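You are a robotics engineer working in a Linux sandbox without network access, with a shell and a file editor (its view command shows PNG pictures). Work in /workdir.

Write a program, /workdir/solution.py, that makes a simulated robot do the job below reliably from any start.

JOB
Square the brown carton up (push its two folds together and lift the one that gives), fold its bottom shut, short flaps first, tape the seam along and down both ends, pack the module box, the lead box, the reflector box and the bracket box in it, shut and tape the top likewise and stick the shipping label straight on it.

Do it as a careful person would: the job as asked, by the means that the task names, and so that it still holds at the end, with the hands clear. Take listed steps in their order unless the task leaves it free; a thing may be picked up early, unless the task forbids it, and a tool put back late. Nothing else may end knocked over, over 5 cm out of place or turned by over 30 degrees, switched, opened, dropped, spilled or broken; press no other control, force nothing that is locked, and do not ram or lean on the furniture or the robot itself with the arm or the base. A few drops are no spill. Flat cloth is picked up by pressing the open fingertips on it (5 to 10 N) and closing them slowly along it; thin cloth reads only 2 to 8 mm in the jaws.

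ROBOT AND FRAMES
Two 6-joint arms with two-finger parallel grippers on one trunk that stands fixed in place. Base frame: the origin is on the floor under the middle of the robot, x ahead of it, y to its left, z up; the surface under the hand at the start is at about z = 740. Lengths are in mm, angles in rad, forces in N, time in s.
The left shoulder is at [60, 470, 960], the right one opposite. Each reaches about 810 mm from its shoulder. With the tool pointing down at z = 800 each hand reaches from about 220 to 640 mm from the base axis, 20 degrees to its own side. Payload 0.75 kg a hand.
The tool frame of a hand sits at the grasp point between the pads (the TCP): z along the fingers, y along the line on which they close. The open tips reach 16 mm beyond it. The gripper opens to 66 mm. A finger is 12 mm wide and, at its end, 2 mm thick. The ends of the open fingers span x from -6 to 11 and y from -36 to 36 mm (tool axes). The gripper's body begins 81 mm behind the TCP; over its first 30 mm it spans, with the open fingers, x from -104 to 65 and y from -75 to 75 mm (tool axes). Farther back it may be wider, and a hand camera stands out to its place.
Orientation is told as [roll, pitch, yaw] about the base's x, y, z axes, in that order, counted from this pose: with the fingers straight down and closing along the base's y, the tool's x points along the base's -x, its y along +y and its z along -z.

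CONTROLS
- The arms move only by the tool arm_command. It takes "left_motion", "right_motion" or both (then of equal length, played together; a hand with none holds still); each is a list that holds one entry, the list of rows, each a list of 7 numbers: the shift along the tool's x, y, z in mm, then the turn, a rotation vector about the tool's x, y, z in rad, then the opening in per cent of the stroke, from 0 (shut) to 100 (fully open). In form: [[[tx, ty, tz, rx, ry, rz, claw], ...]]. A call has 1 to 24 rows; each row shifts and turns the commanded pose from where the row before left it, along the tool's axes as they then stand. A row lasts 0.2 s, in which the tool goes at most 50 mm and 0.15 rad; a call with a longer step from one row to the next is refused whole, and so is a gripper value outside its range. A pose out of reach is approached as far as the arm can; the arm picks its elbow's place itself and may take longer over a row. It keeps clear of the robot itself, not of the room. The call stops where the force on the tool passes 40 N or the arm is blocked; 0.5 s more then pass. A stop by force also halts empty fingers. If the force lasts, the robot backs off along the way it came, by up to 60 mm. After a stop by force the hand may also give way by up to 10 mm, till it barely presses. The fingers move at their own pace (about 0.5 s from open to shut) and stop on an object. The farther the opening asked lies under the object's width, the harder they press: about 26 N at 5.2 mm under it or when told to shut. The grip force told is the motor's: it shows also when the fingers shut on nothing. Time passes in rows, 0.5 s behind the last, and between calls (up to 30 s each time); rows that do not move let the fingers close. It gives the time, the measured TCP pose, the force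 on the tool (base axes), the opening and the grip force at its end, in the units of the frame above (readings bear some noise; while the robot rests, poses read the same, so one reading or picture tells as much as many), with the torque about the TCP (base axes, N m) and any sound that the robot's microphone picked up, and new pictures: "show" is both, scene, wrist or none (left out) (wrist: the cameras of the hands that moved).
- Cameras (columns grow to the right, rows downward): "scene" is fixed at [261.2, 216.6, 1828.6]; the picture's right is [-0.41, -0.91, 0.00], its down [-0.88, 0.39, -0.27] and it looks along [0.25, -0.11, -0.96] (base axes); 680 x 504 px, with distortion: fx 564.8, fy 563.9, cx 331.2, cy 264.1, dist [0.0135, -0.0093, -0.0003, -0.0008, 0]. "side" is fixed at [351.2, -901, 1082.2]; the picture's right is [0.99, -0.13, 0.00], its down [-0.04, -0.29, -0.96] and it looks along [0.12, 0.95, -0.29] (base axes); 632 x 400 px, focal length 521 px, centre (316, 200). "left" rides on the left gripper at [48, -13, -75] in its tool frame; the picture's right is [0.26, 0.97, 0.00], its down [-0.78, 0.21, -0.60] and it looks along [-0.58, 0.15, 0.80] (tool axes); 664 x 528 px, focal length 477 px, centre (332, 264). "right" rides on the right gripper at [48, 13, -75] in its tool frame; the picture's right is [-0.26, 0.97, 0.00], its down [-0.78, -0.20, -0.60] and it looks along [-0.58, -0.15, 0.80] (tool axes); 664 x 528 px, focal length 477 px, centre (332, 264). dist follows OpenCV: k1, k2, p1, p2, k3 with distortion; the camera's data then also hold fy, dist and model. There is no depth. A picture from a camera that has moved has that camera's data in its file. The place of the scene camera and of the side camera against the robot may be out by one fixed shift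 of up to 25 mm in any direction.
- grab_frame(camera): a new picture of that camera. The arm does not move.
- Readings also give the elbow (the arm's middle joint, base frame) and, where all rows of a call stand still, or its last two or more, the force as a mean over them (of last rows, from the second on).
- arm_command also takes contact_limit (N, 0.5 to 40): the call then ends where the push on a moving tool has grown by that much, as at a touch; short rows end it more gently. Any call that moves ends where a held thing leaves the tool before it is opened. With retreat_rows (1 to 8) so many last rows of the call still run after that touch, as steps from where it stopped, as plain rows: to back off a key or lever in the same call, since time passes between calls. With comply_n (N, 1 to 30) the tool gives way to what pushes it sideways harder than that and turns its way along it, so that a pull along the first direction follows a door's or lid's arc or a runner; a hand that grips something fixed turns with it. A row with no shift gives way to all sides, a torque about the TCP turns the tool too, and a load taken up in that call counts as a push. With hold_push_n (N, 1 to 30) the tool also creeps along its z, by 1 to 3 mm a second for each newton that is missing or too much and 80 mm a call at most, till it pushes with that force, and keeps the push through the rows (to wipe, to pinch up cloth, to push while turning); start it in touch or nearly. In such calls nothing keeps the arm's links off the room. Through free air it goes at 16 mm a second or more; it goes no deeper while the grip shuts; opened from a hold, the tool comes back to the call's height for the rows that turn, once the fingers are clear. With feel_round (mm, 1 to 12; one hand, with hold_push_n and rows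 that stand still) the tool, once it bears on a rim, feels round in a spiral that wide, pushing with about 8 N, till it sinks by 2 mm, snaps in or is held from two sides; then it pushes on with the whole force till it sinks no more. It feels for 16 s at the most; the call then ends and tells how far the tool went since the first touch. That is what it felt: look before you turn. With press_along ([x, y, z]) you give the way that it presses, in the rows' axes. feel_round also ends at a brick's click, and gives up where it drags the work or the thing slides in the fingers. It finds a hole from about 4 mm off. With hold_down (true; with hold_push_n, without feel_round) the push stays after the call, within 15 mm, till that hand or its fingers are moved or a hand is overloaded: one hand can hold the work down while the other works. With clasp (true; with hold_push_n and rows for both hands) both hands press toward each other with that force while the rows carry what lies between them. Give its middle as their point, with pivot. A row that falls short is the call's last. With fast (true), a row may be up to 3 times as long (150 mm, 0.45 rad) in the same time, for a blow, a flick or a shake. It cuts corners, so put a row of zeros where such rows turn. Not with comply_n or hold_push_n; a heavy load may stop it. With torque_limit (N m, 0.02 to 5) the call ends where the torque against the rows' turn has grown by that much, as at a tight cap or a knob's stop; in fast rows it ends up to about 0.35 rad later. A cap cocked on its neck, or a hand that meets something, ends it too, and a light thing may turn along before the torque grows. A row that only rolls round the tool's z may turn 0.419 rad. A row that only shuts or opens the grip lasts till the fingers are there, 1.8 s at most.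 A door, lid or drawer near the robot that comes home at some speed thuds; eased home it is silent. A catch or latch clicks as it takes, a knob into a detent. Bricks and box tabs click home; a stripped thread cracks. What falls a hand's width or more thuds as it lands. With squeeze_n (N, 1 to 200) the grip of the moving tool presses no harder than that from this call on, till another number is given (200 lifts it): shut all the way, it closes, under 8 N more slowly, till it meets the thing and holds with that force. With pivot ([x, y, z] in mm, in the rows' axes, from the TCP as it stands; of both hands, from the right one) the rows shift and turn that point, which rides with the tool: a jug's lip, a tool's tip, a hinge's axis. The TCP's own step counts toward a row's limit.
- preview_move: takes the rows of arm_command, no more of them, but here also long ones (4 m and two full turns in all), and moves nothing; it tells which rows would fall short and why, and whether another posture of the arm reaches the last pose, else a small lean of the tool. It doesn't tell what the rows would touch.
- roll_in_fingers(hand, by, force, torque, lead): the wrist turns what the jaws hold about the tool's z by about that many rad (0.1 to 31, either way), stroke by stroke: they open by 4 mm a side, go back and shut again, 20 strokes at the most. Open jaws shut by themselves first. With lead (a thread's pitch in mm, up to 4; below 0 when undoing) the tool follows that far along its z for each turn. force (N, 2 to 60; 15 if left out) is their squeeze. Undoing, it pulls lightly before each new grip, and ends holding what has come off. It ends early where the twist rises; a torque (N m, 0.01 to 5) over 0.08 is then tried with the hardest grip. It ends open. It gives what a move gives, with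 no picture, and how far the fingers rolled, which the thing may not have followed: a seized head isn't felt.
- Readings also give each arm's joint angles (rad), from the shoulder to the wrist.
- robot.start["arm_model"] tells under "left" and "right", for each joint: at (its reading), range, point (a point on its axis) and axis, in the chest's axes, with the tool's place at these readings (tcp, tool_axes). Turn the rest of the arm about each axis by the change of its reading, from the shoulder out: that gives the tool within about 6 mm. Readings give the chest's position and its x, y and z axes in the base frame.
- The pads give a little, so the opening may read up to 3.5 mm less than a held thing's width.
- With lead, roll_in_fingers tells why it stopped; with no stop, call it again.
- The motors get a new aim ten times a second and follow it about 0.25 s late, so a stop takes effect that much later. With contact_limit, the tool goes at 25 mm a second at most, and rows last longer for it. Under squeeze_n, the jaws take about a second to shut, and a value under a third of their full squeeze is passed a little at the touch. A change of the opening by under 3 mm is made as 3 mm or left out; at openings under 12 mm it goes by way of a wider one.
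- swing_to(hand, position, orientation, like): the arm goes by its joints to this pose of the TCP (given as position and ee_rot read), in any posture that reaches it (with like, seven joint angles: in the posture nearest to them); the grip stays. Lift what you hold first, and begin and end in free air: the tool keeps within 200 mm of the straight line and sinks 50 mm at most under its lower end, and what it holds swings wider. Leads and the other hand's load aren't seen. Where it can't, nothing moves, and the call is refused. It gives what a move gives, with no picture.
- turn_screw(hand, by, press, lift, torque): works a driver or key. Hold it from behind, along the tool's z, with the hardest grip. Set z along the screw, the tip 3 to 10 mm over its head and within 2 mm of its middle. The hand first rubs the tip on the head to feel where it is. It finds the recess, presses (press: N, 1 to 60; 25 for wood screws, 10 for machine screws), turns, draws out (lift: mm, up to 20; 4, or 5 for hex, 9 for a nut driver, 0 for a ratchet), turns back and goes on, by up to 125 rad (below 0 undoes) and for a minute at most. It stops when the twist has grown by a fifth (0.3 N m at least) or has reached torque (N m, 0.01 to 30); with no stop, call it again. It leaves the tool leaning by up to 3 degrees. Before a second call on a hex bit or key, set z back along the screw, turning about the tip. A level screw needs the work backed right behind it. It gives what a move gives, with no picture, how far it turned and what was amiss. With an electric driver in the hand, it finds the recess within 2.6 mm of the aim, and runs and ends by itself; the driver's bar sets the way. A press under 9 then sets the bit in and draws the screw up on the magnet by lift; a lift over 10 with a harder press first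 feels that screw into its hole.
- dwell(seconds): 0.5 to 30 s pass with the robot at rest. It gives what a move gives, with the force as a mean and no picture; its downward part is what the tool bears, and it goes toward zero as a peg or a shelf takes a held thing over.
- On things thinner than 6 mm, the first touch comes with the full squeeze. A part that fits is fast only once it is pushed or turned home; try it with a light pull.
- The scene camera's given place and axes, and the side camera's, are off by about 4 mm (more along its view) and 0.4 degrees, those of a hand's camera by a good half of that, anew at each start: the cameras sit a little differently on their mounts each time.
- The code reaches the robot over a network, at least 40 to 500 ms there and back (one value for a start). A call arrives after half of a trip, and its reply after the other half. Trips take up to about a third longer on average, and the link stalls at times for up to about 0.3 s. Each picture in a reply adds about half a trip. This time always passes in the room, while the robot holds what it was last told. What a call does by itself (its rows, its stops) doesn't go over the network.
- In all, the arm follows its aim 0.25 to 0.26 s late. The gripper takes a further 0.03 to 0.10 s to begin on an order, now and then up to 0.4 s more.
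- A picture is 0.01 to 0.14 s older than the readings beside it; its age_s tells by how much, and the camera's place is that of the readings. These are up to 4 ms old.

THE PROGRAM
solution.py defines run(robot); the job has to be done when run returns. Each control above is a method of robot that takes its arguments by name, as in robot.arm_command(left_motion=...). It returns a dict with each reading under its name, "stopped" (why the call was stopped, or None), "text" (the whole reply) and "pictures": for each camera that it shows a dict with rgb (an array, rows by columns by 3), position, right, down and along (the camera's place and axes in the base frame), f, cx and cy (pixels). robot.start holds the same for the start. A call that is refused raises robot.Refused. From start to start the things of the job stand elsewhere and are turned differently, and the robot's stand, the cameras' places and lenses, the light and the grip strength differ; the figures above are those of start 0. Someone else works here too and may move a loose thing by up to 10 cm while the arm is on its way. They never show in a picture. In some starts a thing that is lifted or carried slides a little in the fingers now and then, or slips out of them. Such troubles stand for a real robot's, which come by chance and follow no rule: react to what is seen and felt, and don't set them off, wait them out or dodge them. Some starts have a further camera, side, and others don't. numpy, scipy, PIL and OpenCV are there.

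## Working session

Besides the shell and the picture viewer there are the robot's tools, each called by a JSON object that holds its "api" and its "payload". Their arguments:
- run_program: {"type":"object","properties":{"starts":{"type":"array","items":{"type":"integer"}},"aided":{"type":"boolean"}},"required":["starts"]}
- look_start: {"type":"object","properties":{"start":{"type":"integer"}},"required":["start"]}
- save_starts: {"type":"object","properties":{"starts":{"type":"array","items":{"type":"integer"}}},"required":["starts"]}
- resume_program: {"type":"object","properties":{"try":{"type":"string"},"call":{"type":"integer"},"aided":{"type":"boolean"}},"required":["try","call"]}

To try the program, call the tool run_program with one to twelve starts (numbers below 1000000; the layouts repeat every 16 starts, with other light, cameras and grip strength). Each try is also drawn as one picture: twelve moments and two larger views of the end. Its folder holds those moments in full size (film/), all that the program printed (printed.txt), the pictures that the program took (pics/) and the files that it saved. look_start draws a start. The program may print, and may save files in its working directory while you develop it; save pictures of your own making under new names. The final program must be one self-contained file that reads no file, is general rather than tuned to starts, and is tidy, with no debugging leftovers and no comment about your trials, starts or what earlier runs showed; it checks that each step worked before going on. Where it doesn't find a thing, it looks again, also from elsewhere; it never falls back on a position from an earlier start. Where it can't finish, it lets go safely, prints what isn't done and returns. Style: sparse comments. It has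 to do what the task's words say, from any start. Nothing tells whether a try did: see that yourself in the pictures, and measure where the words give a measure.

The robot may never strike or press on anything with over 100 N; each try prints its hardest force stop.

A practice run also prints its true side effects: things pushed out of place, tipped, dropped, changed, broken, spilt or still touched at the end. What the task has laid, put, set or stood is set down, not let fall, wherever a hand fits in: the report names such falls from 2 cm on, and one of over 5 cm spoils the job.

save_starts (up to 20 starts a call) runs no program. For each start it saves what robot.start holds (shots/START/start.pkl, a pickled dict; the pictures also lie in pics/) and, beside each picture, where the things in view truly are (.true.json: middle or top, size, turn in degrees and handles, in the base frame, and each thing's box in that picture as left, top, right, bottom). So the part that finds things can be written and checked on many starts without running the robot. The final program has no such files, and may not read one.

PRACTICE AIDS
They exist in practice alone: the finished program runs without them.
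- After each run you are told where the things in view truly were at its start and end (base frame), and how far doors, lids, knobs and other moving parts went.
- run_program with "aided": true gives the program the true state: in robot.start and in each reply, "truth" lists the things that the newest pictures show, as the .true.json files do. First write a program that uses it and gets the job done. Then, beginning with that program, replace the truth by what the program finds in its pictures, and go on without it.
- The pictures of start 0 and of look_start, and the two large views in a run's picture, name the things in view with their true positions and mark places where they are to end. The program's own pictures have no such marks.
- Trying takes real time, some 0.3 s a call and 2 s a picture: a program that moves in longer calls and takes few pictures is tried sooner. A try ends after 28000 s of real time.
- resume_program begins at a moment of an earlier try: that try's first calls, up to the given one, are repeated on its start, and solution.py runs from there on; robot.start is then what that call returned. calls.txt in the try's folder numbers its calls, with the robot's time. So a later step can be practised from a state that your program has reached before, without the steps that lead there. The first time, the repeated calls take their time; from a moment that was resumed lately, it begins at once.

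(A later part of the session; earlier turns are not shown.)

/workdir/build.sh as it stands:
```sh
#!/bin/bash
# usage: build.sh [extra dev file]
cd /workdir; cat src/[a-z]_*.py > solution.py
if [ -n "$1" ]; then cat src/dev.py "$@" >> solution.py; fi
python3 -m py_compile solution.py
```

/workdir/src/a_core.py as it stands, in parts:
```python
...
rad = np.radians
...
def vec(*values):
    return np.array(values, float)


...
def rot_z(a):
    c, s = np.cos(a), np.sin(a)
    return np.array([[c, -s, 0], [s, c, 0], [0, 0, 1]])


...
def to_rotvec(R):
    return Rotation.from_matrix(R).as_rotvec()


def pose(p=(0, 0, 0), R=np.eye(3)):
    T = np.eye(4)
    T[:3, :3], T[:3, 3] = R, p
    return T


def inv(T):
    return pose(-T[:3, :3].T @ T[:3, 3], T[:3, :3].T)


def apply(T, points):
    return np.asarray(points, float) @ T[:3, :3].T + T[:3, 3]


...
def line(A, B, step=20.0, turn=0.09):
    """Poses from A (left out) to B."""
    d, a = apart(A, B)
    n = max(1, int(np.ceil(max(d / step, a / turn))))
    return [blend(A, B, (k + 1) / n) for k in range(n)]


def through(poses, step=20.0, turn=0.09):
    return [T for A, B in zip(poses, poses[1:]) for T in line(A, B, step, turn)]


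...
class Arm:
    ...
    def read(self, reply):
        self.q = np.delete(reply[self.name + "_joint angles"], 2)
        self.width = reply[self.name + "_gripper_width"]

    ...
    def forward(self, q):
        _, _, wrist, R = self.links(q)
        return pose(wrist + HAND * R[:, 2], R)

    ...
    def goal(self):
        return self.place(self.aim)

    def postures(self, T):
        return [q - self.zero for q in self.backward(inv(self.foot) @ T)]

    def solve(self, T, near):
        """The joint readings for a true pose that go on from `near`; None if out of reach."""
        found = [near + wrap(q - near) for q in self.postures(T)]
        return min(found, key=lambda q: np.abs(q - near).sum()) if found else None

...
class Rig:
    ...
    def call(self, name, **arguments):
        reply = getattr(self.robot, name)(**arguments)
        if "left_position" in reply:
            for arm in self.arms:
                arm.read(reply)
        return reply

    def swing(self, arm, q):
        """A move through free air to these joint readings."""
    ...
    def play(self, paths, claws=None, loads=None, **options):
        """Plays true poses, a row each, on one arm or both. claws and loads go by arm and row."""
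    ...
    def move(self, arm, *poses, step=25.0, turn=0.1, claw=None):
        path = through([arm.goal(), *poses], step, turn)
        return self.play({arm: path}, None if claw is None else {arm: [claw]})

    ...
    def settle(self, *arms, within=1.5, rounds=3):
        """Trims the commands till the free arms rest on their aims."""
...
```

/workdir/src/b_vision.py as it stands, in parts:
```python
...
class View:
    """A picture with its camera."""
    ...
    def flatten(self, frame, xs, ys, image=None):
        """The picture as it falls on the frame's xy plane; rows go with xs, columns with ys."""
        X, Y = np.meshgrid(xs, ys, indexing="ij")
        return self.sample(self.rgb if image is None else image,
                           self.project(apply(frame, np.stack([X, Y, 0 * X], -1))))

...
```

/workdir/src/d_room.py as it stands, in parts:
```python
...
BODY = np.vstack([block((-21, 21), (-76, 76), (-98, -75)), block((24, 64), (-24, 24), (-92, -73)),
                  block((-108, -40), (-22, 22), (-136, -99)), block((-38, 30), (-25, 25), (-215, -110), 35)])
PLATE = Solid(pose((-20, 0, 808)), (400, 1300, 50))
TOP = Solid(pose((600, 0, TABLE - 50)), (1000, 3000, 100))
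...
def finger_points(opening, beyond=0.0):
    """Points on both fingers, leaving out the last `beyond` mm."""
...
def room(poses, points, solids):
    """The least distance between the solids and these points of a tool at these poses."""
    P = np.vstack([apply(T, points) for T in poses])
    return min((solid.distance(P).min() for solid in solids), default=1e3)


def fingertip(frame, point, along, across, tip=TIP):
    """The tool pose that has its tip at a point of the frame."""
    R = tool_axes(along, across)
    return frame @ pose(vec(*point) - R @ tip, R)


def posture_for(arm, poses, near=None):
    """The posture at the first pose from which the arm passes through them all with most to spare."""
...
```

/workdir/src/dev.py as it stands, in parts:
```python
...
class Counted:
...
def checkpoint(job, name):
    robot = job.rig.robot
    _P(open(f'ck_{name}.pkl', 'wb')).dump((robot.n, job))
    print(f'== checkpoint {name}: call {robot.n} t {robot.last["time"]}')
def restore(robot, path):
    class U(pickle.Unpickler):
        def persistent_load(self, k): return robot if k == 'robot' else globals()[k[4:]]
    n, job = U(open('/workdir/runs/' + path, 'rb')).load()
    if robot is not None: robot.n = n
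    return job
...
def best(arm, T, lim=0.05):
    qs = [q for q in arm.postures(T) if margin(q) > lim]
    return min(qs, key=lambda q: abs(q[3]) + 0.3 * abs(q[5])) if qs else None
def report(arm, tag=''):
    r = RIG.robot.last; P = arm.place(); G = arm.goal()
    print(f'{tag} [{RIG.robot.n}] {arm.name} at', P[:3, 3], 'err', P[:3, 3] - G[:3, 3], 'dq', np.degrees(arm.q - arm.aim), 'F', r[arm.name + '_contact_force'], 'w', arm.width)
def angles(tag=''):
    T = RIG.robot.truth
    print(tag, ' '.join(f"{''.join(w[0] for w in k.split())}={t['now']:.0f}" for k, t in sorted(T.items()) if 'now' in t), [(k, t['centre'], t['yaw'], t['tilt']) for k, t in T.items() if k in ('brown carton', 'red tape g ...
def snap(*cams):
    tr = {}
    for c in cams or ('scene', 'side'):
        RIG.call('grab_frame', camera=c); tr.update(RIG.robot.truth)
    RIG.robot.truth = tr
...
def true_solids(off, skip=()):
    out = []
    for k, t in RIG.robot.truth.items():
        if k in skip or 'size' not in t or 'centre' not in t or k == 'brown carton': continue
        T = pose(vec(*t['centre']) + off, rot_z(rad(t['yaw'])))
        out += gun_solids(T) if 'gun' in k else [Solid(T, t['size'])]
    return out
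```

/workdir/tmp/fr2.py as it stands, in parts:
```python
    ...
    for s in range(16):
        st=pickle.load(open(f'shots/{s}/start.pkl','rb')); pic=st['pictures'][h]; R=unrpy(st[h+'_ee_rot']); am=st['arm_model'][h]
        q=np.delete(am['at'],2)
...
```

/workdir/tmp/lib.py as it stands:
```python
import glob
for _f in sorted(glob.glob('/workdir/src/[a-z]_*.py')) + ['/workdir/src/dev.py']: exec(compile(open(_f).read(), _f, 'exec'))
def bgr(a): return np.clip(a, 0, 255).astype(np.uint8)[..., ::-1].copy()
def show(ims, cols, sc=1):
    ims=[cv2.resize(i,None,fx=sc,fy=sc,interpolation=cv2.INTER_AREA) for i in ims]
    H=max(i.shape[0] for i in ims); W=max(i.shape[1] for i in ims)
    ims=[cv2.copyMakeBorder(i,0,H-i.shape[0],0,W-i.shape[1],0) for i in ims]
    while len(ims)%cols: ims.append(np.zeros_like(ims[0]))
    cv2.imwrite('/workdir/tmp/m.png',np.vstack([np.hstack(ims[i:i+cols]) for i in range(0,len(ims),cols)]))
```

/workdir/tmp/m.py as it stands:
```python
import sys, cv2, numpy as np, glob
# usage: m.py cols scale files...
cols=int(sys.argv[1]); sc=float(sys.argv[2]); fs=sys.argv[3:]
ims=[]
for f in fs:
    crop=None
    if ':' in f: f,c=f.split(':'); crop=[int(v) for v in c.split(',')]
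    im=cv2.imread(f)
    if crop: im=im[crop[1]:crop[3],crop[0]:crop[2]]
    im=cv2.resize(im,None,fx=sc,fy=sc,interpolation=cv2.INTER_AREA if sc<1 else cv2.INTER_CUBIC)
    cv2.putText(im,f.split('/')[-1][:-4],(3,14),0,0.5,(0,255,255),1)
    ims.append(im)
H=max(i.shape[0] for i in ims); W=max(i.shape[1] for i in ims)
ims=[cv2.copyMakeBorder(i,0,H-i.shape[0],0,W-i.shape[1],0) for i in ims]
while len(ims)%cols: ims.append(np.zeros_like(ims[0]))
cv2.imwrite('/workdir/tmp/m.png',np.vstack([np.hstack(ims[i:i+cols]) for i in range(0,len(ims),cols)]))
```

View /workdir/tmp/m.png

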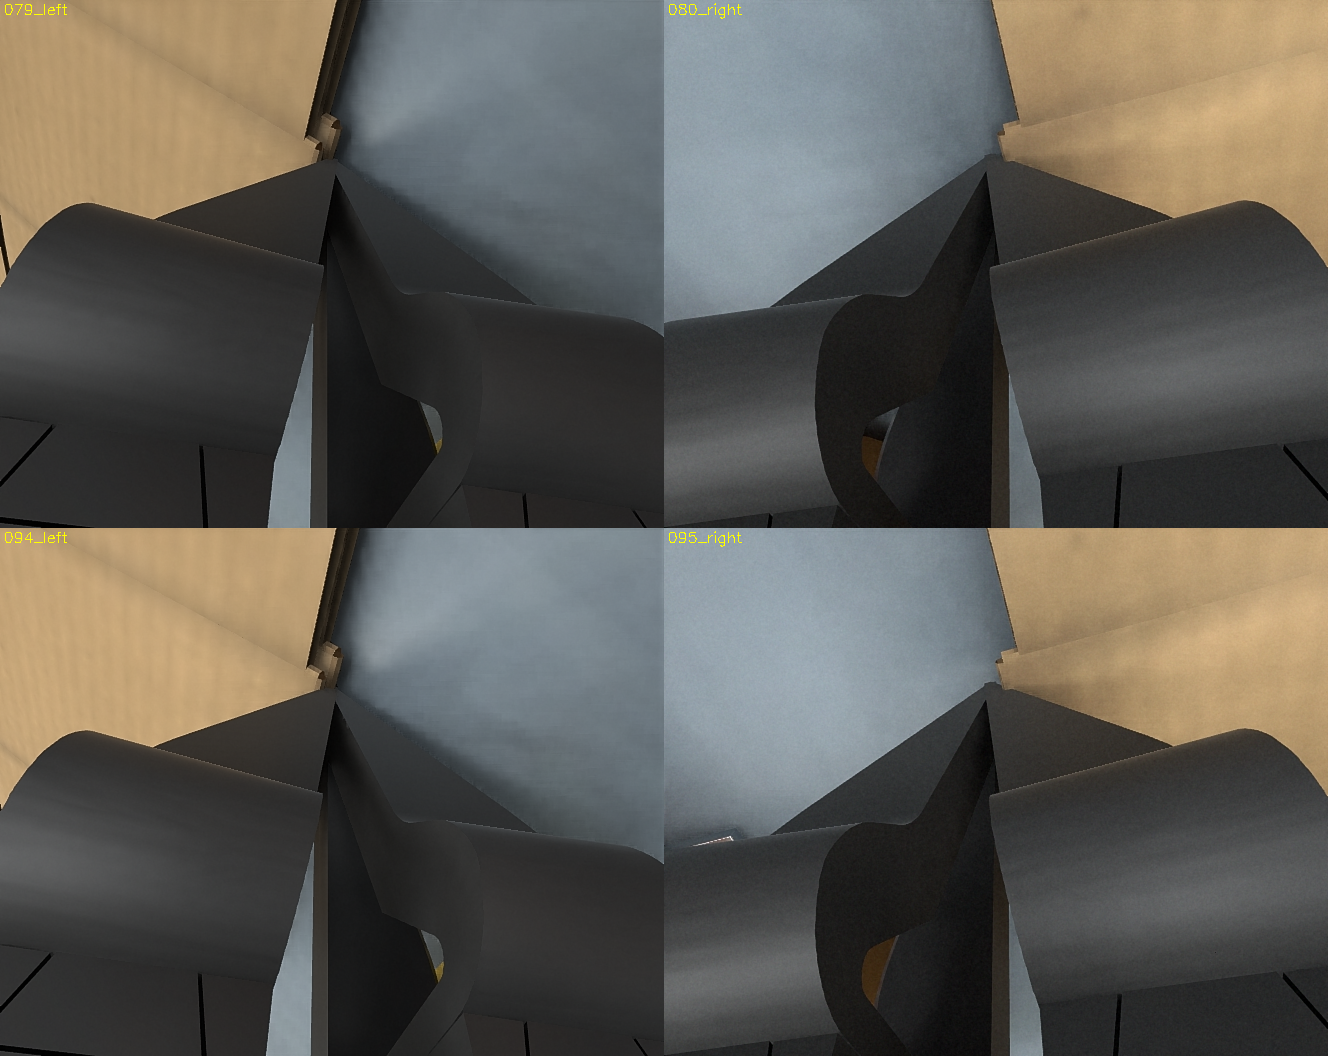

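```bash
cd /workdir; python3 tmp/m.py 2 5 runs/012_start13/pics/079_left.png:270,60,400,190 runs/012_start13/pics/080_right.png:270,60,400,190
```

```text
(no output)
```

View /workdir/tmp/m.png

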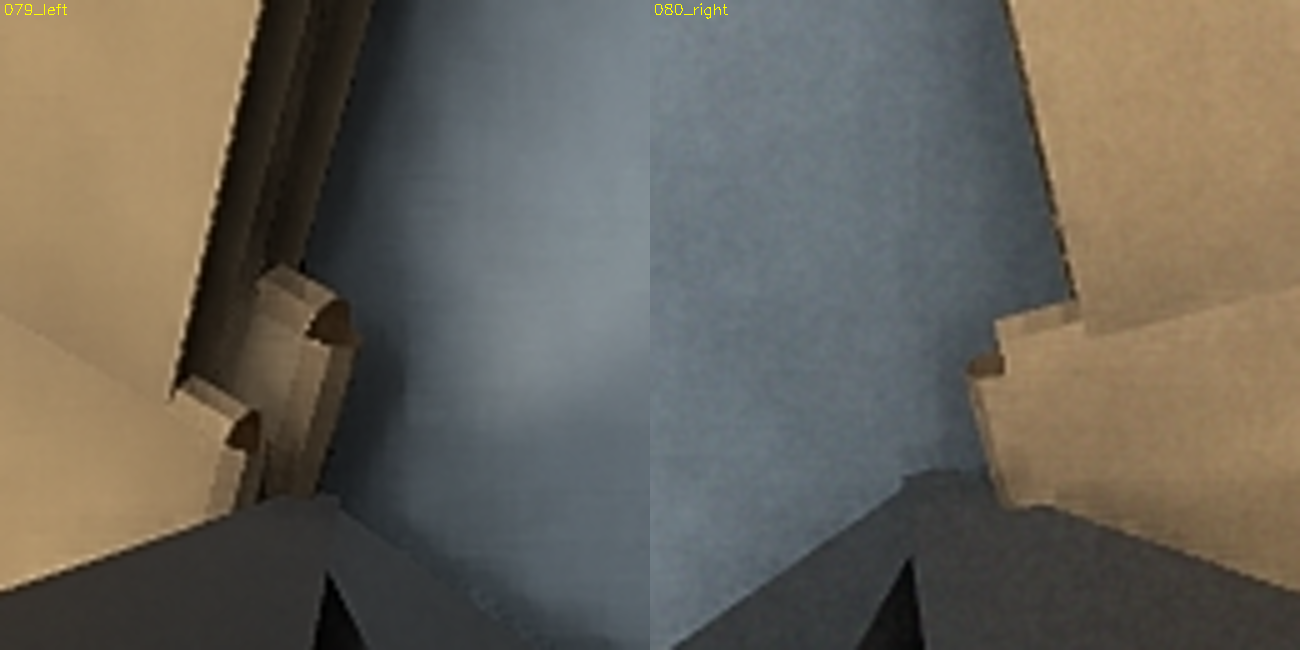

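```bash
cd /workdir; cat >> src/dev.py <<'E'
def lean(az, tilt): return vec(np.sin(rad(tilt)) * np.cos(rad(az)), np.sin(rad(tilt)) * np.sin(rad(az)), -np.cos(rad(tilt)))
E
cat > tmp/e9.py <<'E'
def run(robot):
    global RIG
    robot = Counted(robot); job = restore(robot, '008_start13/ck_cal.pkl'); RIG = rig = job.rig
    L, R = rig.left, rig.right; F = job.frame
    snap(); job.off = vec(-1.3, 2.5, 0); S = true_solids(job.off)
    def lt(x, z): return fingertip(F, (x, -22, z), lean(-25, 55), (0, 0, 1), vec(3, -34, 16))
    def rt(y, z, a): return fingertip(F, (-40, y, z), lean(90, a), (0, 1, 0), vec(3, -34, 16))
    pts = np.vstack([BODY, finger_points(66, 10)])
    print(room([lt(-135,7)], pts, S+[TOP, PLATE]), [room([rt(-270,1,a)], pts, S) for a in (25,30,35,40,45)])
    print([np.degrees(q) for q in L.postures(lt(-135, 7))], [np.degrees(q) for q in R.postures(rt(-270, 1, 35))])
    rig.swing(L, best(L, lt(-140, 60))); rig.swing(R, best(R, rt(-268, 80, 35)))
    rig.play({L: line(L.goal(), lt(-135, 7)), R: line(R.goal(), rt(-268, 8, 35))}); rig.settle(L, R, within=1); report(L); report(R)
    snap('left', 'right')
    rig.play({L: line(L.goal(), lt(-119, 6), 3)}); report(L); snap('left')
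    rig.play({L: line(L.goal(), lt(-119, -25), 5)}); report(L); snap('left', 'side'); angles()
    rig.play({R: through([R.goal(), rt(-268, -2, 35), rt(-252, -2, 35)], 4)}); report(R); snap('right', 'side'); angles()
    def arc(psi): return rt(-110 - 140 * np.cos(rad(psi)), -2 + 140 * np.sin(rad(psi)), np.interp(psi, [0, 15], [35, 55]))
    for a, b in [(0, 8), (8, 20)]:
        rig.play({R: [arc(p) for p in np.arange(a + 1, b + .1, 1)]}); report(L); report(R); snap('side', 'left'); angles()
    checkpoint(job, 'half')
E
./build.sh tmp/e9.py
```

```text
(no output)
```

{"api": "resume_program", "payload": {"try": "008_start13", "call": 53, "aided": true}}

```text
start 13: the program ran to its end; ended at 94 s after 25 calls; force stops 0; side effects: none; picture: runs/013_start13/film.png
truly, at the start (base frame, mm): brown carton middle [425.0, 55.0, 742.0], turned -90.0 degrees; module box middle [305.0, 272.0, 758.0], turned -105.0 degrees; brown carton inside top [380.0, 55.0, 818.0], turned -90.0 degrees; lead box middle [445.0, 244.0, 755.0], turned 174.0 degrees; reflector box middle [401.0, 463.0, 751.0], turned 10.0 degrees; bracket box middle [419.0, -461.0, 756.0], turned 79.0 degrees; shipping label middle [555.0, 270.0, 815.0], turned -90.0 degrees; brown carton back bottom flap middle [336.0, -95.0, 751.0], turned to 0.0 degrees (shut 90.0, open 0.0); brown carton front bottom flap middle [336.0, 55.0, 742.0], turned to 0.0 degrees (shut 90.0, open 0.0); brown carton right bottom flap middle [340.0, -130.0, 744.0], turned to -0.0 degrees (shut 90.0, open 0.0); brown carton left bottom flap middle [340.0, 90.0, 748.0], turned to 0.0 degrees (shut 90.0, open 0.0); label feeder middle [581.0, 270.0, 777.0], turned -90.0 degrees; brown carton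 back wall middle [425.0, -95.0, 751.0], turned to 178.0 degrees (shut 90.0, open 0.0); brown carton right wall middle [425.0, -130.0, 744.0], turned to 2.0 degrees (shut 90.0, open 0.0); brown carton left wall middle [425.0, 90.0, 748.0], turned to 2.0 degrees (shut 90.0, open 0.0); brown carton back top flap middle [514.0, -95.0, 751.0], turned to 0.0 degrees (shut 90.0, open 0.0)
truly, at the end (base frame, mm): module box middle [305.0, 272.0, 758.0], turned -105.0 degrees; brown carton inside top [381.0, 68.0, 818.0], turned -91.0 degrees; lead box middle [445.0, 244.0, 755.0], turned 174.0 degrees; reflector box middle [401.0, 463.0, 751.0], turned 10.0 degrees; bracket box middle [419.0, -461.0, 756.0], turned 79.0 degrees; shipping label middle [555.0, 270.0, 815.0], turned -90.0 degrees; brown carton right wall middle [423.0, -118.0, 744.0], turned to 2.0 degrees (shut 90.0, open 0.0); brown carton right bottom flap middle [338.0, -117.0, 744.0], turned to -0.0 degrees (shut 90.0, open 0.0); brown carton left bottom flap middle [341.0, 103.0, 748.0], turned to 0.0 degrees (shut 90.0, open 0.0); brown carton back wall middle [423.0, -83.0, 751.0], turned to 178.0 degrees (shut 90.0, open 0.0); brown carton back bottom flap middle [335.0, -82.0, 751.0], turned to 0.0 degrees (shut 90.0, open 0.0); brown carton front bottom flap middle [337.0, 68.0, 742.0], turned to 0.0 degrees (shut 90.0, open 0.0); brown carton right top flap middle [508.0, -119.0, 744.0], turned to -0.0 degrees (shut 90.0, open 0.0); red tape gun middle [454.0, -310.0, 769.0], turned 0.0 degrees; brown carton back top flap middle [512.0, -84.0, 751.0], turned to 0.0 degrees (shut 90.0, open 0.0); brown carton left wall middle [426.0, 102.0, 748.0], turned to 2.0 degrees (shut 90.0, open 0.0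)
truly, parts that move: brown carton back bottom flap turns from 90 (shut) to 0 (open) degrees: 0 at the start, 0 to 0 on the way, 0 at the end; brown carton front bottom flap turns from 90 (shut) to 0 (open) degrees: 0 at the start, 0 to 0 on the way, 0 at the end; brown carton right bottom flap turns from 90 (shut) to 0 (open) degrees: -0 at the start, -0 to -0 on the way, -0 at the end; brown carton left bottom flap turns from 90 (shut) to 0 (open) degrees: 0 at the start, 0 to 0 on the way, 0 at the end; brown carton back wall turns from 90 (shut) to 0 (open) degrees: 178 at the start, 178 to 178 on the way, 178 at the end; brown carton right wall turns from 90 (shut) to 0 (open) degrees: 2 at the start, 2 to 2 on the way, 2 at the end; brown carton left wall turns from 90 (shut) to 0 (open) degrees: 2 at the start, 2 to 2 on the way, 2 at the end; brown carton back top flap turns from 90 (shut) to 0 (open) degrees: 0 at the start, 0 to 0 on the way, 0 at the end
-10.20888528816181 [np.float64(130.30449138211856), np.float64(120.62528568693773), np.float64(111.57454742602135), np.float64(103.39494680719756), np.float64(96.37815073592873)]
[array([  78.3,   38.1,  111.8, -105.2,   40.8,   53.6]), array([  78.3,   38.1,  111.8,   74.8,  -42.8, -126.4])] [array([ 27.1,  30.8, 116.4,  63.5,  35.1, -29.5]), array([  27.1,   30.8,  116.4, -116.5,  -33. ,  150.5])]
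 [61] left at [279.6 140.7 840.8] err [-13.8 111.   56.7] dq [ -1.6 -21.1  19.3  17.1  -0.8   4.6] F [-1.6, 4.7, 3.3] w 65.9
 [61] right at [ 385.5 -191.2  779.2] err [-2.   0.7 -1.4] dq [ 0.2  0.1  0.2  0.5 -0.1 -0.4] F [4.1, 1.9, -2.0] w 65.9
 [64] left at [279.7 139.9 841.2] err [-29.6 110.2  58.2] dq [  0.8 -21.7  20.1  18.9   0.5   4.9] F [-0.2, 4.3, 2.6] w 65.9
 [66] left at [279.7 139.9 841.2] err [-29.6 110.2  89.2] dq [  0.8 -26.8  21.7  22.9  -0.6  -0.4] F [-0.7, 3.9, 2.4] w 65.9
 bbf=0 btf=0 bw=178 fbf=0 lbf=0 lw=2 rbf=-0 rtf=-0 rw=2 [('red tape gun', [454.0, -310.0, 769.0], 0.0, 0)]
 [69] right at [ 391.5 -175.8  774.8] err [4.1 0.2 4.2] dq [-0.2 -0.4 -0.4 -0.6  0.1  0.8] F [-5.3, -7.4, 8.4] w 65.9
 bbf=0 btf=0 bw=178 fbf=0 lbf=0 lw=2 rbf=-0 rtf=-0 rw=2 [('red tape gun', [454.0, -310.0, 769.0], 0.0, 0)]
 [72] left at [280.1 139.9 841.3] err [-29.3 110.2  89.2] dq [  0.8 -26.8  21.6  22.9  -0.5  -0.4] F [0.1, 2.8, 2.7] w 65.9
 [72] right at [ 385.3 -178.7  793.3] err [-2.1  0.2  0.3] dq [ 0.1 -0.2  0.4  0.2 -0.  -0.3] F [5.7, 4.3, -5.9] w 65.9
 bbf=0 btf=0 bw=178 fbf=0 lbf=0 lw=2 rbf=-0 rtf=-0 rw=2 [('red tape gun', [454.0, -310.0, 769.0], 0.0, 0)]
 [75] left at [280.2 139.3 841.1] err [-29.1 109.5  89. ] dq [  0.8 -26.6  21.5  22.9  -0.5  -0.4] F [-0.2, 3.0, 1.7] w 65.9
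 [75] right at [ 384.8 -178.2  822.9] err [-2.6 -0.5 -0. ] dq [-0.1 -0.   0.2 -0.4  0.5  0.2] F [3.0, 0.2, -5.4] w 65.9
 bbf=0 btf=0 bw=178 fbf=0 lbf=0 lw=2 rbf=-0 rtf=-0 rw=2 [('red tape gun', [454.0, -310.0, 769.0], 0.0, 0)]
== checkpoint half: call 77 t 93.2
```

```bash
cd /workdir; tail -26 runs/013_start13/calls.txt | cut -c1-330; python3 tmp/m.py 2 1.0 $(ls runs/013_start13/pics/*_side.png | tail -2)
```

```text
52 66.5 s grab_frame
53 70.2 s swing_to
54 70.3 s grab_frame
55 70.5 s grab_frame
56 73.0 s swing_to
57 77.5 s arm_command
58 80.3 s arm_command
59 81.1 s arm_command
60 82.1 s arm_command
61 82.9 s arm_command
62 83.0 s grab_frame
63 83.2 s grab_frame
64 84.0 s arm_command
65 84.1 s grab_frame
66 85.0 s arm_command
67 85.1 s grab_frame
68 85.3 s grab_frame
69 87.3 s arm_command
70 87.4 s grab_frame
71 87.6 s grab_frame
72 89.9 s arm_command
73 90.0 s grab_frame
74 90.1 s grab_frame
75 93.2 s arm_command
76 93.3 s grab_frame
77 93.5 s grab_frame
```

View /workdir/tmp/m.png

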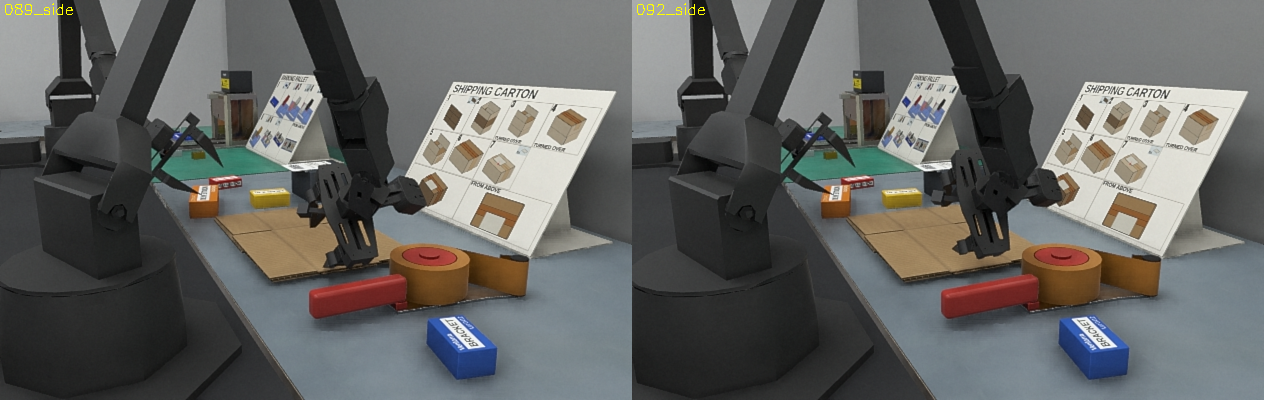

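```bash
cd /workdir; cat > tmp/t1.py <<'E'
exec(open('/workdir/tmp/lib.py').read())
job=restore(None,'008_start13/ck_cal.pkl'); rig=job.rig; L,R=rig.left,rig.right; F=job.frame
pts = np.vstack([BODY, finger_points(66, 10)])
for az in (-10,-25,-40,-55):
  for t in (45,55,62):
    for s in (1,-1):
        T=fingertip(F,(-135,-22,7),lean(az,t),(0,0,s),vec(3,-34*s,16))
        sp,q=posture_for(L,[T])
        print(az,t,s,'table %.0f plate %.0f'%(room([T],pts,[TOP]),room([T],pts,[PLATE])), round(sp,2), None if q is None else np.degrees(q))
E
python3 tmp/t1.py
```

```text
-10 45 1 table 10 plate -4 0.53 [ 77.5  39.3 100.6 -72.4  42.7  31.6]
-10 45 -1 table 10 plate -3 0.55 [ 77.1  38.7 102.1 106.7 -44.3  32.6]
-10 55 1 table 8 plate 0 0.49 [ 81.1  41.8 102.7 -84.7  50.1  45.6]
-10 55 -1 table 8 plate 2 0.5 [  80.8   41.2  104.1  -85.6   49.8 -133.3]
-10 62 1 table 7 plate -13 0.45 [ 83.3  44.4 103.2 -90.8  56.4  52.9]
-10 62 -1 table 7 plate -7 0.46 [  83.1   43.9  104.7  -91.6   56.2 -126.1]
-25 45 1 table 10 plate -1 0.59 [ 75.1  36.  108.1 -88.4  31.5  34.5]
-25 45 -1 table 10 plate 1 0.6 [ 74.5  35.5 109.2  90.1 -33.1  35.7]
-25 55 1 table 8 plate -10 0.56 [  78.3   38.1  111.8 -105.2   40.8   53.6]
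-25 55 -1 table 8 plate 5 0.56 [  77.8   37.7  113.  -106.5   40.7 -125.3]
-25 62 1 table 7 plate -21 0.51 [  80.4   40.7  113.4 -112.1   48.8   62.3]
-25 62 -1 table 7 plate -7 0.52 [  79.9   40.3  114.5 -113.2   48.9 -116.7]
-40 45 1 table 10 plate 4 0.63 [  71.4   33.7  113.5 -112.6   21.5   44.3]
-40 45 -1 table 10 plate 13 0.64 [  70.6   33.4  114.3 -114.6   21.2 -134.3]
-40 55 1 table 8 plate -10 0.6 [  73.7   35.6  118.5 -132.3   34.4   66. ]
-40 55 -1 table 8 plate 6 0.6 [  72.9   35.3  119.3 -133.9   34.4 -113. ]
-40 62 1 table 7 plate -21 0.56 [  75.3   38.1  120.9 -138.3   44.8   73.7]
-40 62 -1 table 7 plate -7 0.56 [  74.4   37.9  121.6 -139.6   44.9 -105.5]
-55 45 1 table 10 plate 4 0.66 [  66.6   32.4  116.5   27.   -16.5 -110.9]
-55 45 -1 table 10 plate 19 0.66 [ 65.7  32.3 116.8  24.4 -16.4  70.9]
-55 55 1 table 8 plate -10 0.62 [ 67.5  34.2 122.2  15.4 -33.4 -98.6]
-55 55 -1 table 8 plate 11 0.62 [ 66.5  34.2 122.5  13.9 -33.4  82.2]
-55 62 1 table 7 plate -21 0.58 [ 68.1  36.9 125.   13.  -45.6 -95.3]
-55 62 -1 table 7 plate 6 0.58 [ 67.   36.8 125.3  11.6 -45.7  85.2]
```

```bash
cd /workdir; cat > tmp/t2.py <<'E'
exec(open('/workdir/tmp/lib.py').read())
import json
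ims=[]
for s in range(16):
    st=pickle.load(open(f'shots/{s}/start.pkl','rb'))
    v=View(st['pictures']['scene'])
    xs=np.arange(860,60,-3.0); ys=np.arange(620,-620,-3.0)
    im=bgr(v.flatten(pose((0,0,745)),xs,ys))
    def px(p): return (int((620-p[1])/3),int((860-p[0])/3))
    tr={}
    for f in glob.glob(f'shots/{s}/pics/*.true.json'):
        d=json.load(open(f)); d=d if isinstance(d,list) else d.get('things',d)
        for t in d: tr[t['name']]=t
    for k,t in tr.items():
        if 'size' in t and 'centre' in t:
            T=pose(t['centre'],rot_z(rad(t['yaw']))); a,b=t['size'][0]/2,t['size'][1]/2
            c=[(-a,-b,0),(a,-b,0),(a,b,0),(-a,b,0)]
            if k=='brown carton': c=[(-110,-126,0),(260,-126,0),(260,126,0),(-110,126,0)]
            cv2.polylines(im,[np.array([px(p) for p in apply(T,c)])],True,(0,255,0),1)
    cv2.line(im,px((180,620)),px((180,-620)),(0,0,255),1); cv2.line(im,px((400,620)),px((400,-620)),(255,255,0),1);cv2.line(im,px((860,0)),px((60,0)),(255,255,0),1)
    c=tr['brown carton']; cv2.putText(im,f"{s}: {c['centre'][0]:.0f},{c['centre'][1]:.0f},{c['yaw']+90:.0f}",(3,14),0,0.5,(0,255,255),1)
    ims.append(im)
show(ims,4)
E
python3 tmp/t2.py
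```

```text
Traceback (most recent call last):
  File "/workdir/tmp/t2.py", line 21, in <module>
    c=tr['brown carton']; cv2.putText(im,f"{s}: {c['centre'][0]:.0f},{c['centre'][1]:.0f},{c['yaw']+90:.0f}",(3,14),0,0.5,(0,255,255),1)
      ~~^^^^^^^^^^^^^^^^
KeyError: 'brown carton'
```

View /workdir/tmp/m.png

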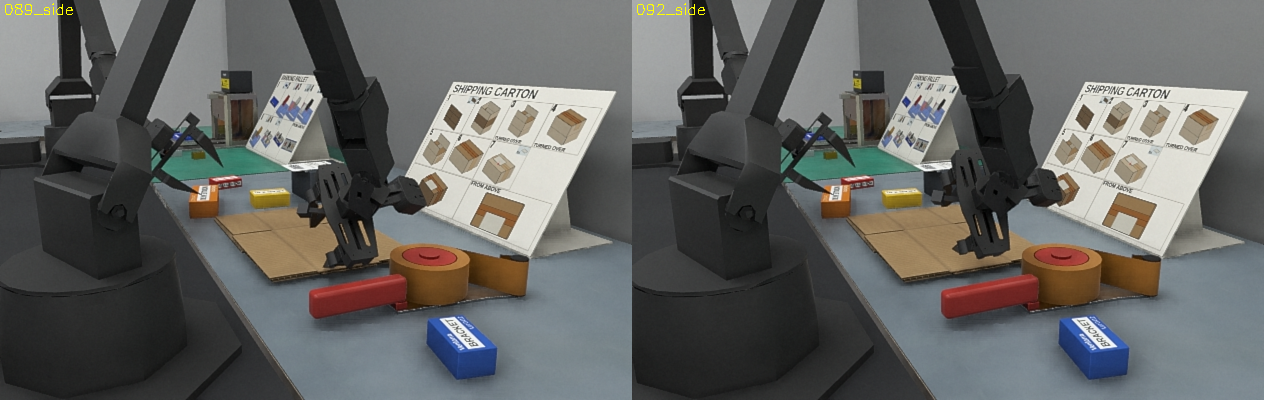

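```bash
cd /workdir; sed -i "s/    c=tr\['brown carton'\]; cv2.putText(im,f\".*\",(3,14)/    cv2.putText(im,str(s),(3,14)/" tmp/t2.py; python3 tmp/t2.py
```

```text
(no output)
```

View /workdir/tmp/m.png

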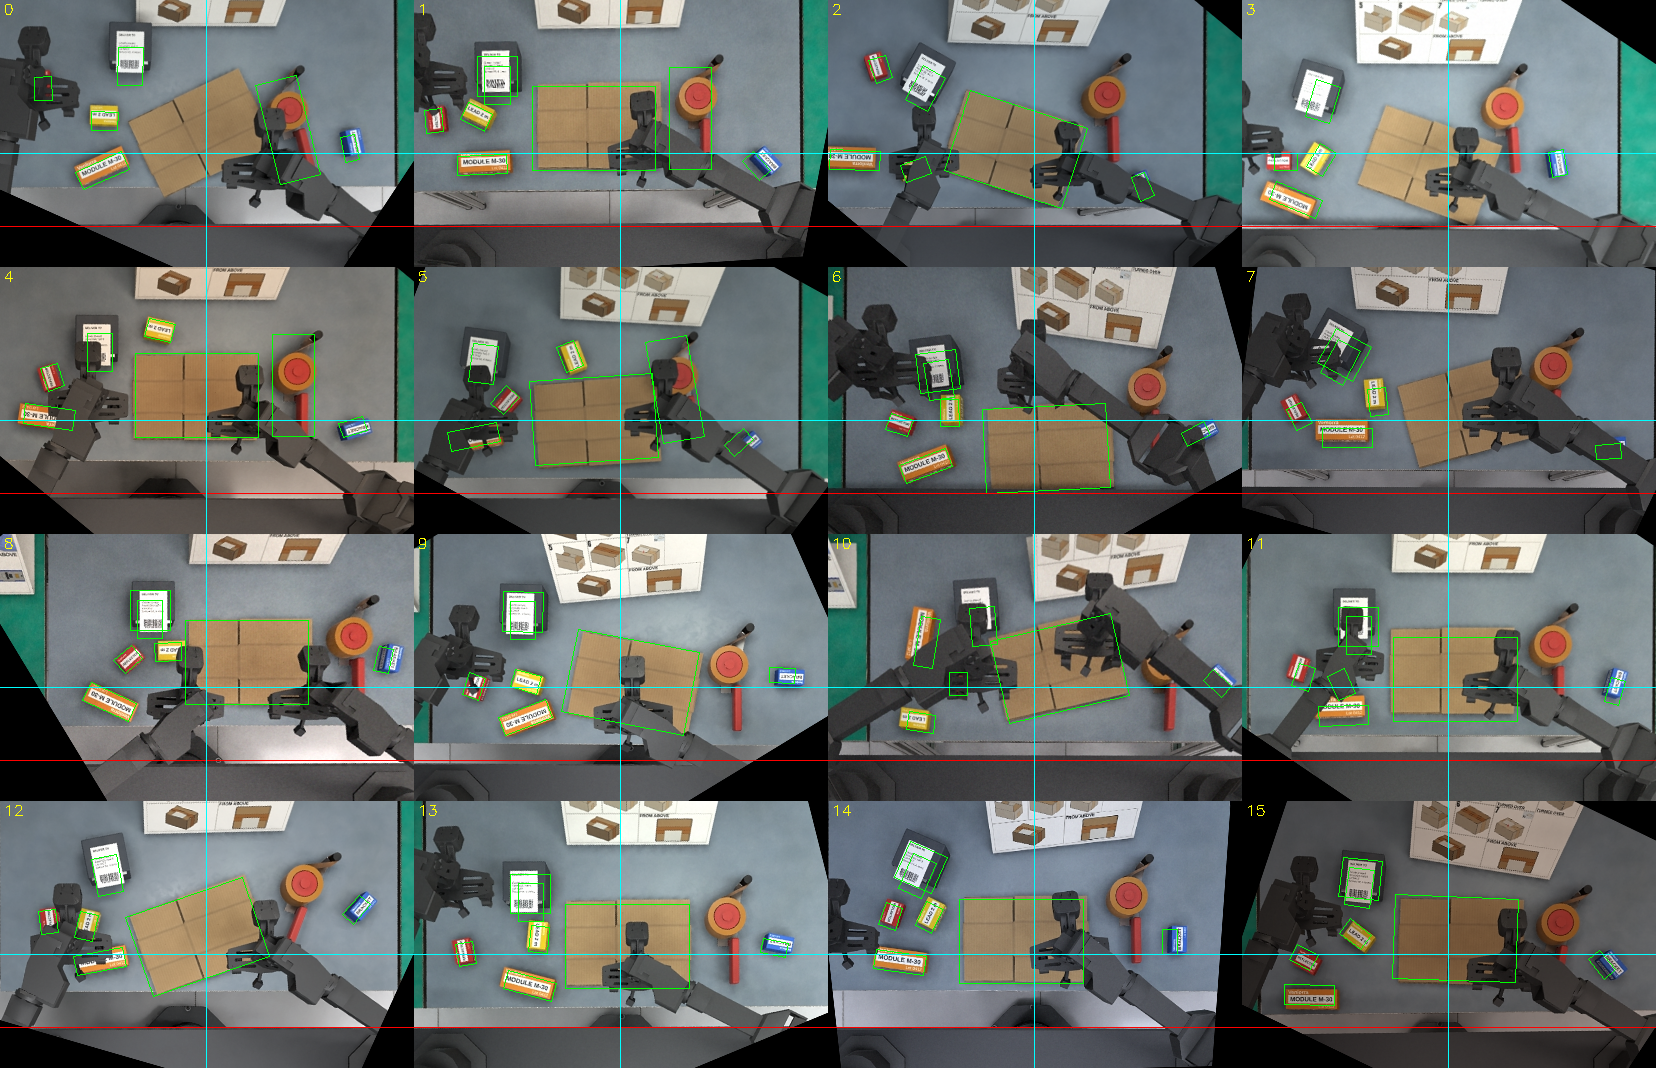

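```bash
cd /workdir; cat > tmp/e9.py <<'E'
def run(robot):
    global RIG
    robot = Counted(robot); job = restore(robot, '008_start13/ck_cal.pkl'); RIG = rig = job.rig
    L, R = rig.left, rig.right; F = job.frame
    def lt(x, z, y=-135): return fingertip(F, (x, y, z), lean(-50, 35), (1, 0, 0), vec(3, 0, 16))
    def rt(x, y, z, a=20): return fingertip(F, (x, y, z), lean(70, a), (0, 1, 0))
    pts = np.vstack([BODY, finger_points(0, 10)])
    print(room([lt(-135,1)], pts, [PLATE]), posture_for(L, [lt(-135,1), lt(-100, 60)]))
    print(rig.swing(L, posture_for(L, [lt(-140,60), lt(-135, 1)])[1]), rig.swing(R, best(R, rt(30, -200, 80))))
    rig.play({L: line(L.goal(), lt(-140, 8)), R: line(R.goal(), rt(30, -200, 18))}, {L: [0], R: [0]}); rig.settle(L, R, within=1); report(L); report(R)
    rig.play({R: line(R.goal(), rt(30, -200, -15), 5)}); report(R); snap('side'); angles()
    rig.play({L: through([L.goal(), lt(-140, 1), lt(-122, 1)], 3)}); report(L); snap('left', 'side'); angles()
    def arc(p): return lt(-50.5 - 70 * np.cos(rad(p)), 3 + 70 * np.sin(rad(p)))
    for a, b in [(0, 20), (20, 55)]:
        rig.play({L: [arc(p) for p in np.arange(a + 2, b + .1, 2)]}); report(L); snap('side', 'left'); angles()
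    rig.move(L, lt(-140, 50)); snap('side', 'left'); angles()
    rig.call('dwell', seconds=10); snap('side'); angles()
    checkpoint(job, 'flap')
E
./build.sh tmp/e9.py
```

```text
(no output)
```

{"api": "resume_program", "payload": {"try": "008_start13", "call": 53, "aided": true}}

```text
start 13: the program ran to its end; ended at 105 s after 22 calls; force stops 0; side effects: wp carton back is still touched; picture: runs/014_start13/film.png
truly, at the start (base frame, mm): brown carton middle [425.0, 55.0, 742.0], turned -90.0 degrees; module box middle [305.0, 272.0, 758.0], turned -105.0 degrees; brown carton inside top [380.0, 55.0, 818.0], turned -90.0 degrees; lead box middle [445.0, 244.0, 755.0], turned 174.0 degrees; reflector box middle [401.0, 463.0, 751.0], turned 10.0 degrees; bracket box middle [419.0, -461.0, 756.0], turned 79.0 degrees; shipping label middle [555.0, 270.0, 815.0], turned -90.0 degrees; brown carton back bottom flap middle [336.0, -95.0, 751.0], turned to 0.0 degrees (shut 90.0, open 0.0); brown carton front bottom flap middle [336.0, 55.0, 742.0], turned to 0.0 degrees (shut 90.0, open 0.0); brown carton right bottom flap middle [340.0, -130.0, 744.0], turned to -0.0 degrees (shut 90.0, open 0.0); brown carton left bottom flap middle [340.0, 90.0, 748.0], turned to 0.0 degrees (shut 90.0, open 0.0); label feeder middle [581.0, 270.0, 777.0], turned -90.0 degrees; brown carton back wall middle [425.0, -95.0, 751.0], turned to 178.0 degrees (shut 90.0, open 0.0); brown carton right wall middle [425.0, -130.0, 744.0], turned to 2.0 degrees (shut 90.0, open 0.0); brown carton left wall middle [425.0, 90.0, 748.0], turned to 2.0 degrees (shut 90.0, open 0.0); brown carton back top flap middle [514.0, -95.0, 751.0], turned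 to 0.0 degrees (shut 90.0, open 0.0)
truly, at the end (base frame, mm): module box middle [305.0, 272.0, 758.0], turned -105.0 degrees; brown carton inside top [381.0, 53.0, 822.0], turned -90.0 degrees; lead box middle [445.0, 244.0, 755.0], turned 174.0 degrees; reflector box middle [401.0, 463.0, 751.0], turned 10.0 degrees; bracket box middle [419.0, -461.0, 756.0], turned 79.0 degrees; shipping label middle [555.0, 270.0, 815.0], turned -90.0 degrees; brown carton right wall middle [426.0, -130.0, 742.0], turned to 2.0 degrees (shut 90.0, open 0.0); brown carton back wall middle [426.0, -95.0, 749.0], turned to 178.0 degrees (shut 90.0, open 0.0); brown carton back top flap middle [515.0, -95.0, 749.0], turned to 0.0 degrees (shut 90.0, open 0.0); brown carton back bottom flap middle [337.0, -95.0, 749.0], turned to 0.0 degrees (shut 90.0, open 0.0); brown carton right bottom flap middle [341.0, -130.0, 742.0], turned to 0.0 degrees (shut 90.0, open 0.0); red tape gun middle [454.0, -310.0, 769.0], turned 0.0 degrees; brown carton front bottom flap middle [337.0, 55.0, 746.0], turned to -0.0 degrees (shut 90.0, open 0.0); brown carton front top flap middle [515.0, 56.0, 745.0], turned to 0.0 degrees (shut 90.0, open 0.0); brown carton left bottom flap middle [341.0, 90.0, 753.0], turned to 0.0 degrees (shut 90.0, open 0.0); brown carton left wall middle [426.0, 90.0, 753.0], turned to 2.0 degrees (shut 90.0, open 0.0)
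truly, parts that move: brown carton back bottom flap turns from 90 (shut) to 0 (open) degrees: 0 at the start, 0 to 0 on the way, 0 at the end; brown carton front bottom flap turns from 90 (shut) to 0 (open) degrees: 0 at the start, 0 to 0 on the way, -0 at the end; brown carton right bottom flap turns from 90 (shut) to 0 (open) degrees: -0 at the start, -0 to -0 on the way, 0 at the end; brown carton left bottom flap turns from 90 (shut) to 0 (open) degrees: 0 at the start, 0 to 0 on the way, 0 at the end; brown carton back wall turns from 90 (shut) to 0 (open) degrees: 178 at the start, 178 to 178 on the way, 178 at the end; brown carton right wall turns from 90 (shut) to 0 (open) degrees: 2 at the start, 2 to 2 on the way, 2 at the end; brown carton left wall turns from 90 (shut) to 0 (open) degrees: 2 at the start, 2 to 2 on the way, 2 at the end; brown carton back top flap turns from 90 (shut) to 0 (open) degrees: 0 at the start, 0 to 0 on the way, 0 at the end
-3.702365463688011 (np.float64(0.4058076369701916), array([ 1.3,  0.8,  1.5, -0.8,  0.3,  0.4]))
True True
 [59] left at [279.1 -78.8 805.5] err [ 0.9 -5.2 43. ] dq [ 0.1 -4.7 -0.5  6.3  3.5 -7.1] F [0.1, -0.9, 2.2] w 0.0
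 [59] right at [ 455.5 -148.6  772.4] err [ 0. -1. -1.] dq [-0.  -0.1  0.4 -0.  -0.7 -0.2] F [-4.0, -2.4, 3.1] w 0.0
 [60] right at [ 461.6 -143.2  766.5] err [ 6.1  4.3 26. ] dq [ 0.1 -3.3  0.8 -0.3 -0.4  0.1] F [-13.5, -11.1, 30.1] w 0.0
 bbf=0 btf=0 bw=178 fbf=-0 ftf=-0 lbf=0 lw=2 rbf=0 rw=2 [('red tape gun', [454.0, -310.0, 769.0], 0.0, 0)]
 [62] left at [297.  -80.5 806.1] err [ 0.7 -6.9 50.6] dq [ 0.3 -5.4 -0.4  6.1  3.9 -6.5] F [-2.4, 9.8, 3.3] w 0.0
 bbf=0 btf=0 bw=178 fbf=-0 ftf=0 lbf=0 lw=2 rbf=0 rw=2 [('red tape gun', [454.0, -310.0, 769.0], 0.0, 0)]
 [65] left at [307.5 -88.4 833.2] err [  5.6 -14.9  51.8] dq [ 0.6 -3.6 -3.5  1.8  5.2 -2.7] F [0.4, 1.2, -4.9] w 0.0
 bbf=0 btf=0 bw=178 fbf=-0 ftf=0 lbf=0 lw=2 rbf=0 rw=2 [('red tape gun', [454.0, -310.0, 769.0], 0.0, 0)]
 [68] left at [339.1 -89.2 867.6] err [ 12.5 -15.8  53.5] dq [ 0.9 -2.5 -5.  -5.3  5.4  3.7] F [-0.1, -0.1, -5.2] w 0.0
 bbf=0 btf=0 bw=178 fbf=-0 ftf=0 lbf=0 lw=2 rbf=0 rw=2 [('red tape gun', [454.0, -310.0, 769.0], 0.0, 0)]
 bbf=0 btf=0 bw=178 fbf=-0 ftf=0 lbf=0 lw=2 rbf=0 rw=2 [('red tape gun', [454.0, -310.0, 769.0], 0.0, 0)]
 bbf=0 btf=0 bw=178 fbf=-0 ftf=0 lbf=0 lw=2 rbf=0 rw=2 [('red tape gun', [454.0, -310.0, 769.0], 0.0, 0)]
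== checkpoint flap: call 75 t 104.5
```

```bash
cd /workdir; cat >> src/dev.py <<'E'
def preview(arm, *poses):
    rows = []; told = arm.told; q = arm.aim
    for T in poses:
        q = arm.solve(T, q); N = arm.forward(q); D = inv(told) @ N; told = N
        rows.append([*D[:3, 3].tolist(), *to_rotvec(D[:3, :3]).tolist(), arm.claw])
    return RIG.robot._r.preview_move(**{arm.name + '_motion': [rows]})['text']
E
cat > tmp/e9.py <<'E'
def run(robot):
    global RIG
    robot = Counted(robot); job = restore(robot, '008_start13/ck_cal.pkl'); RIG = rig = job.rig
    L, R = rig.left, rig.right; F = job.frame
    def lt(x, z, y=-135): return fingertip(F, (x, y, z), lean(-50, 35), (1, 0, 0), vec(3, 0, 16))
    def rt(x, y, z, a=20): return fingertip(F, (x, y, z), lean(70, a), (0, 1, 0))
    rig.swing(L, posture_for(L, [lt(-140,60), lt(-135, 1)])[1]); report(L); print(robot.last['text'][:600])
    print(preview(L, *line(L.goal(), lt(-140, 1), 10)))
    print(preview(L, *line(L.goal(), lt(-240, 60), 10)))
    print(preview(L, *line(L.goal(), lt(-340, 160), 20)))
    rig.swing(R, best(R, rt(30, -200, 80)))
    print(preview(L, *line(L.goal(), lt(-140, 1), 10)))
    print(preview(L, *line(L.goal(), lt(-20, 60), 10)))
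    snap()
E
./build.sh tmp/e9.py
```

```text
(no output)
```

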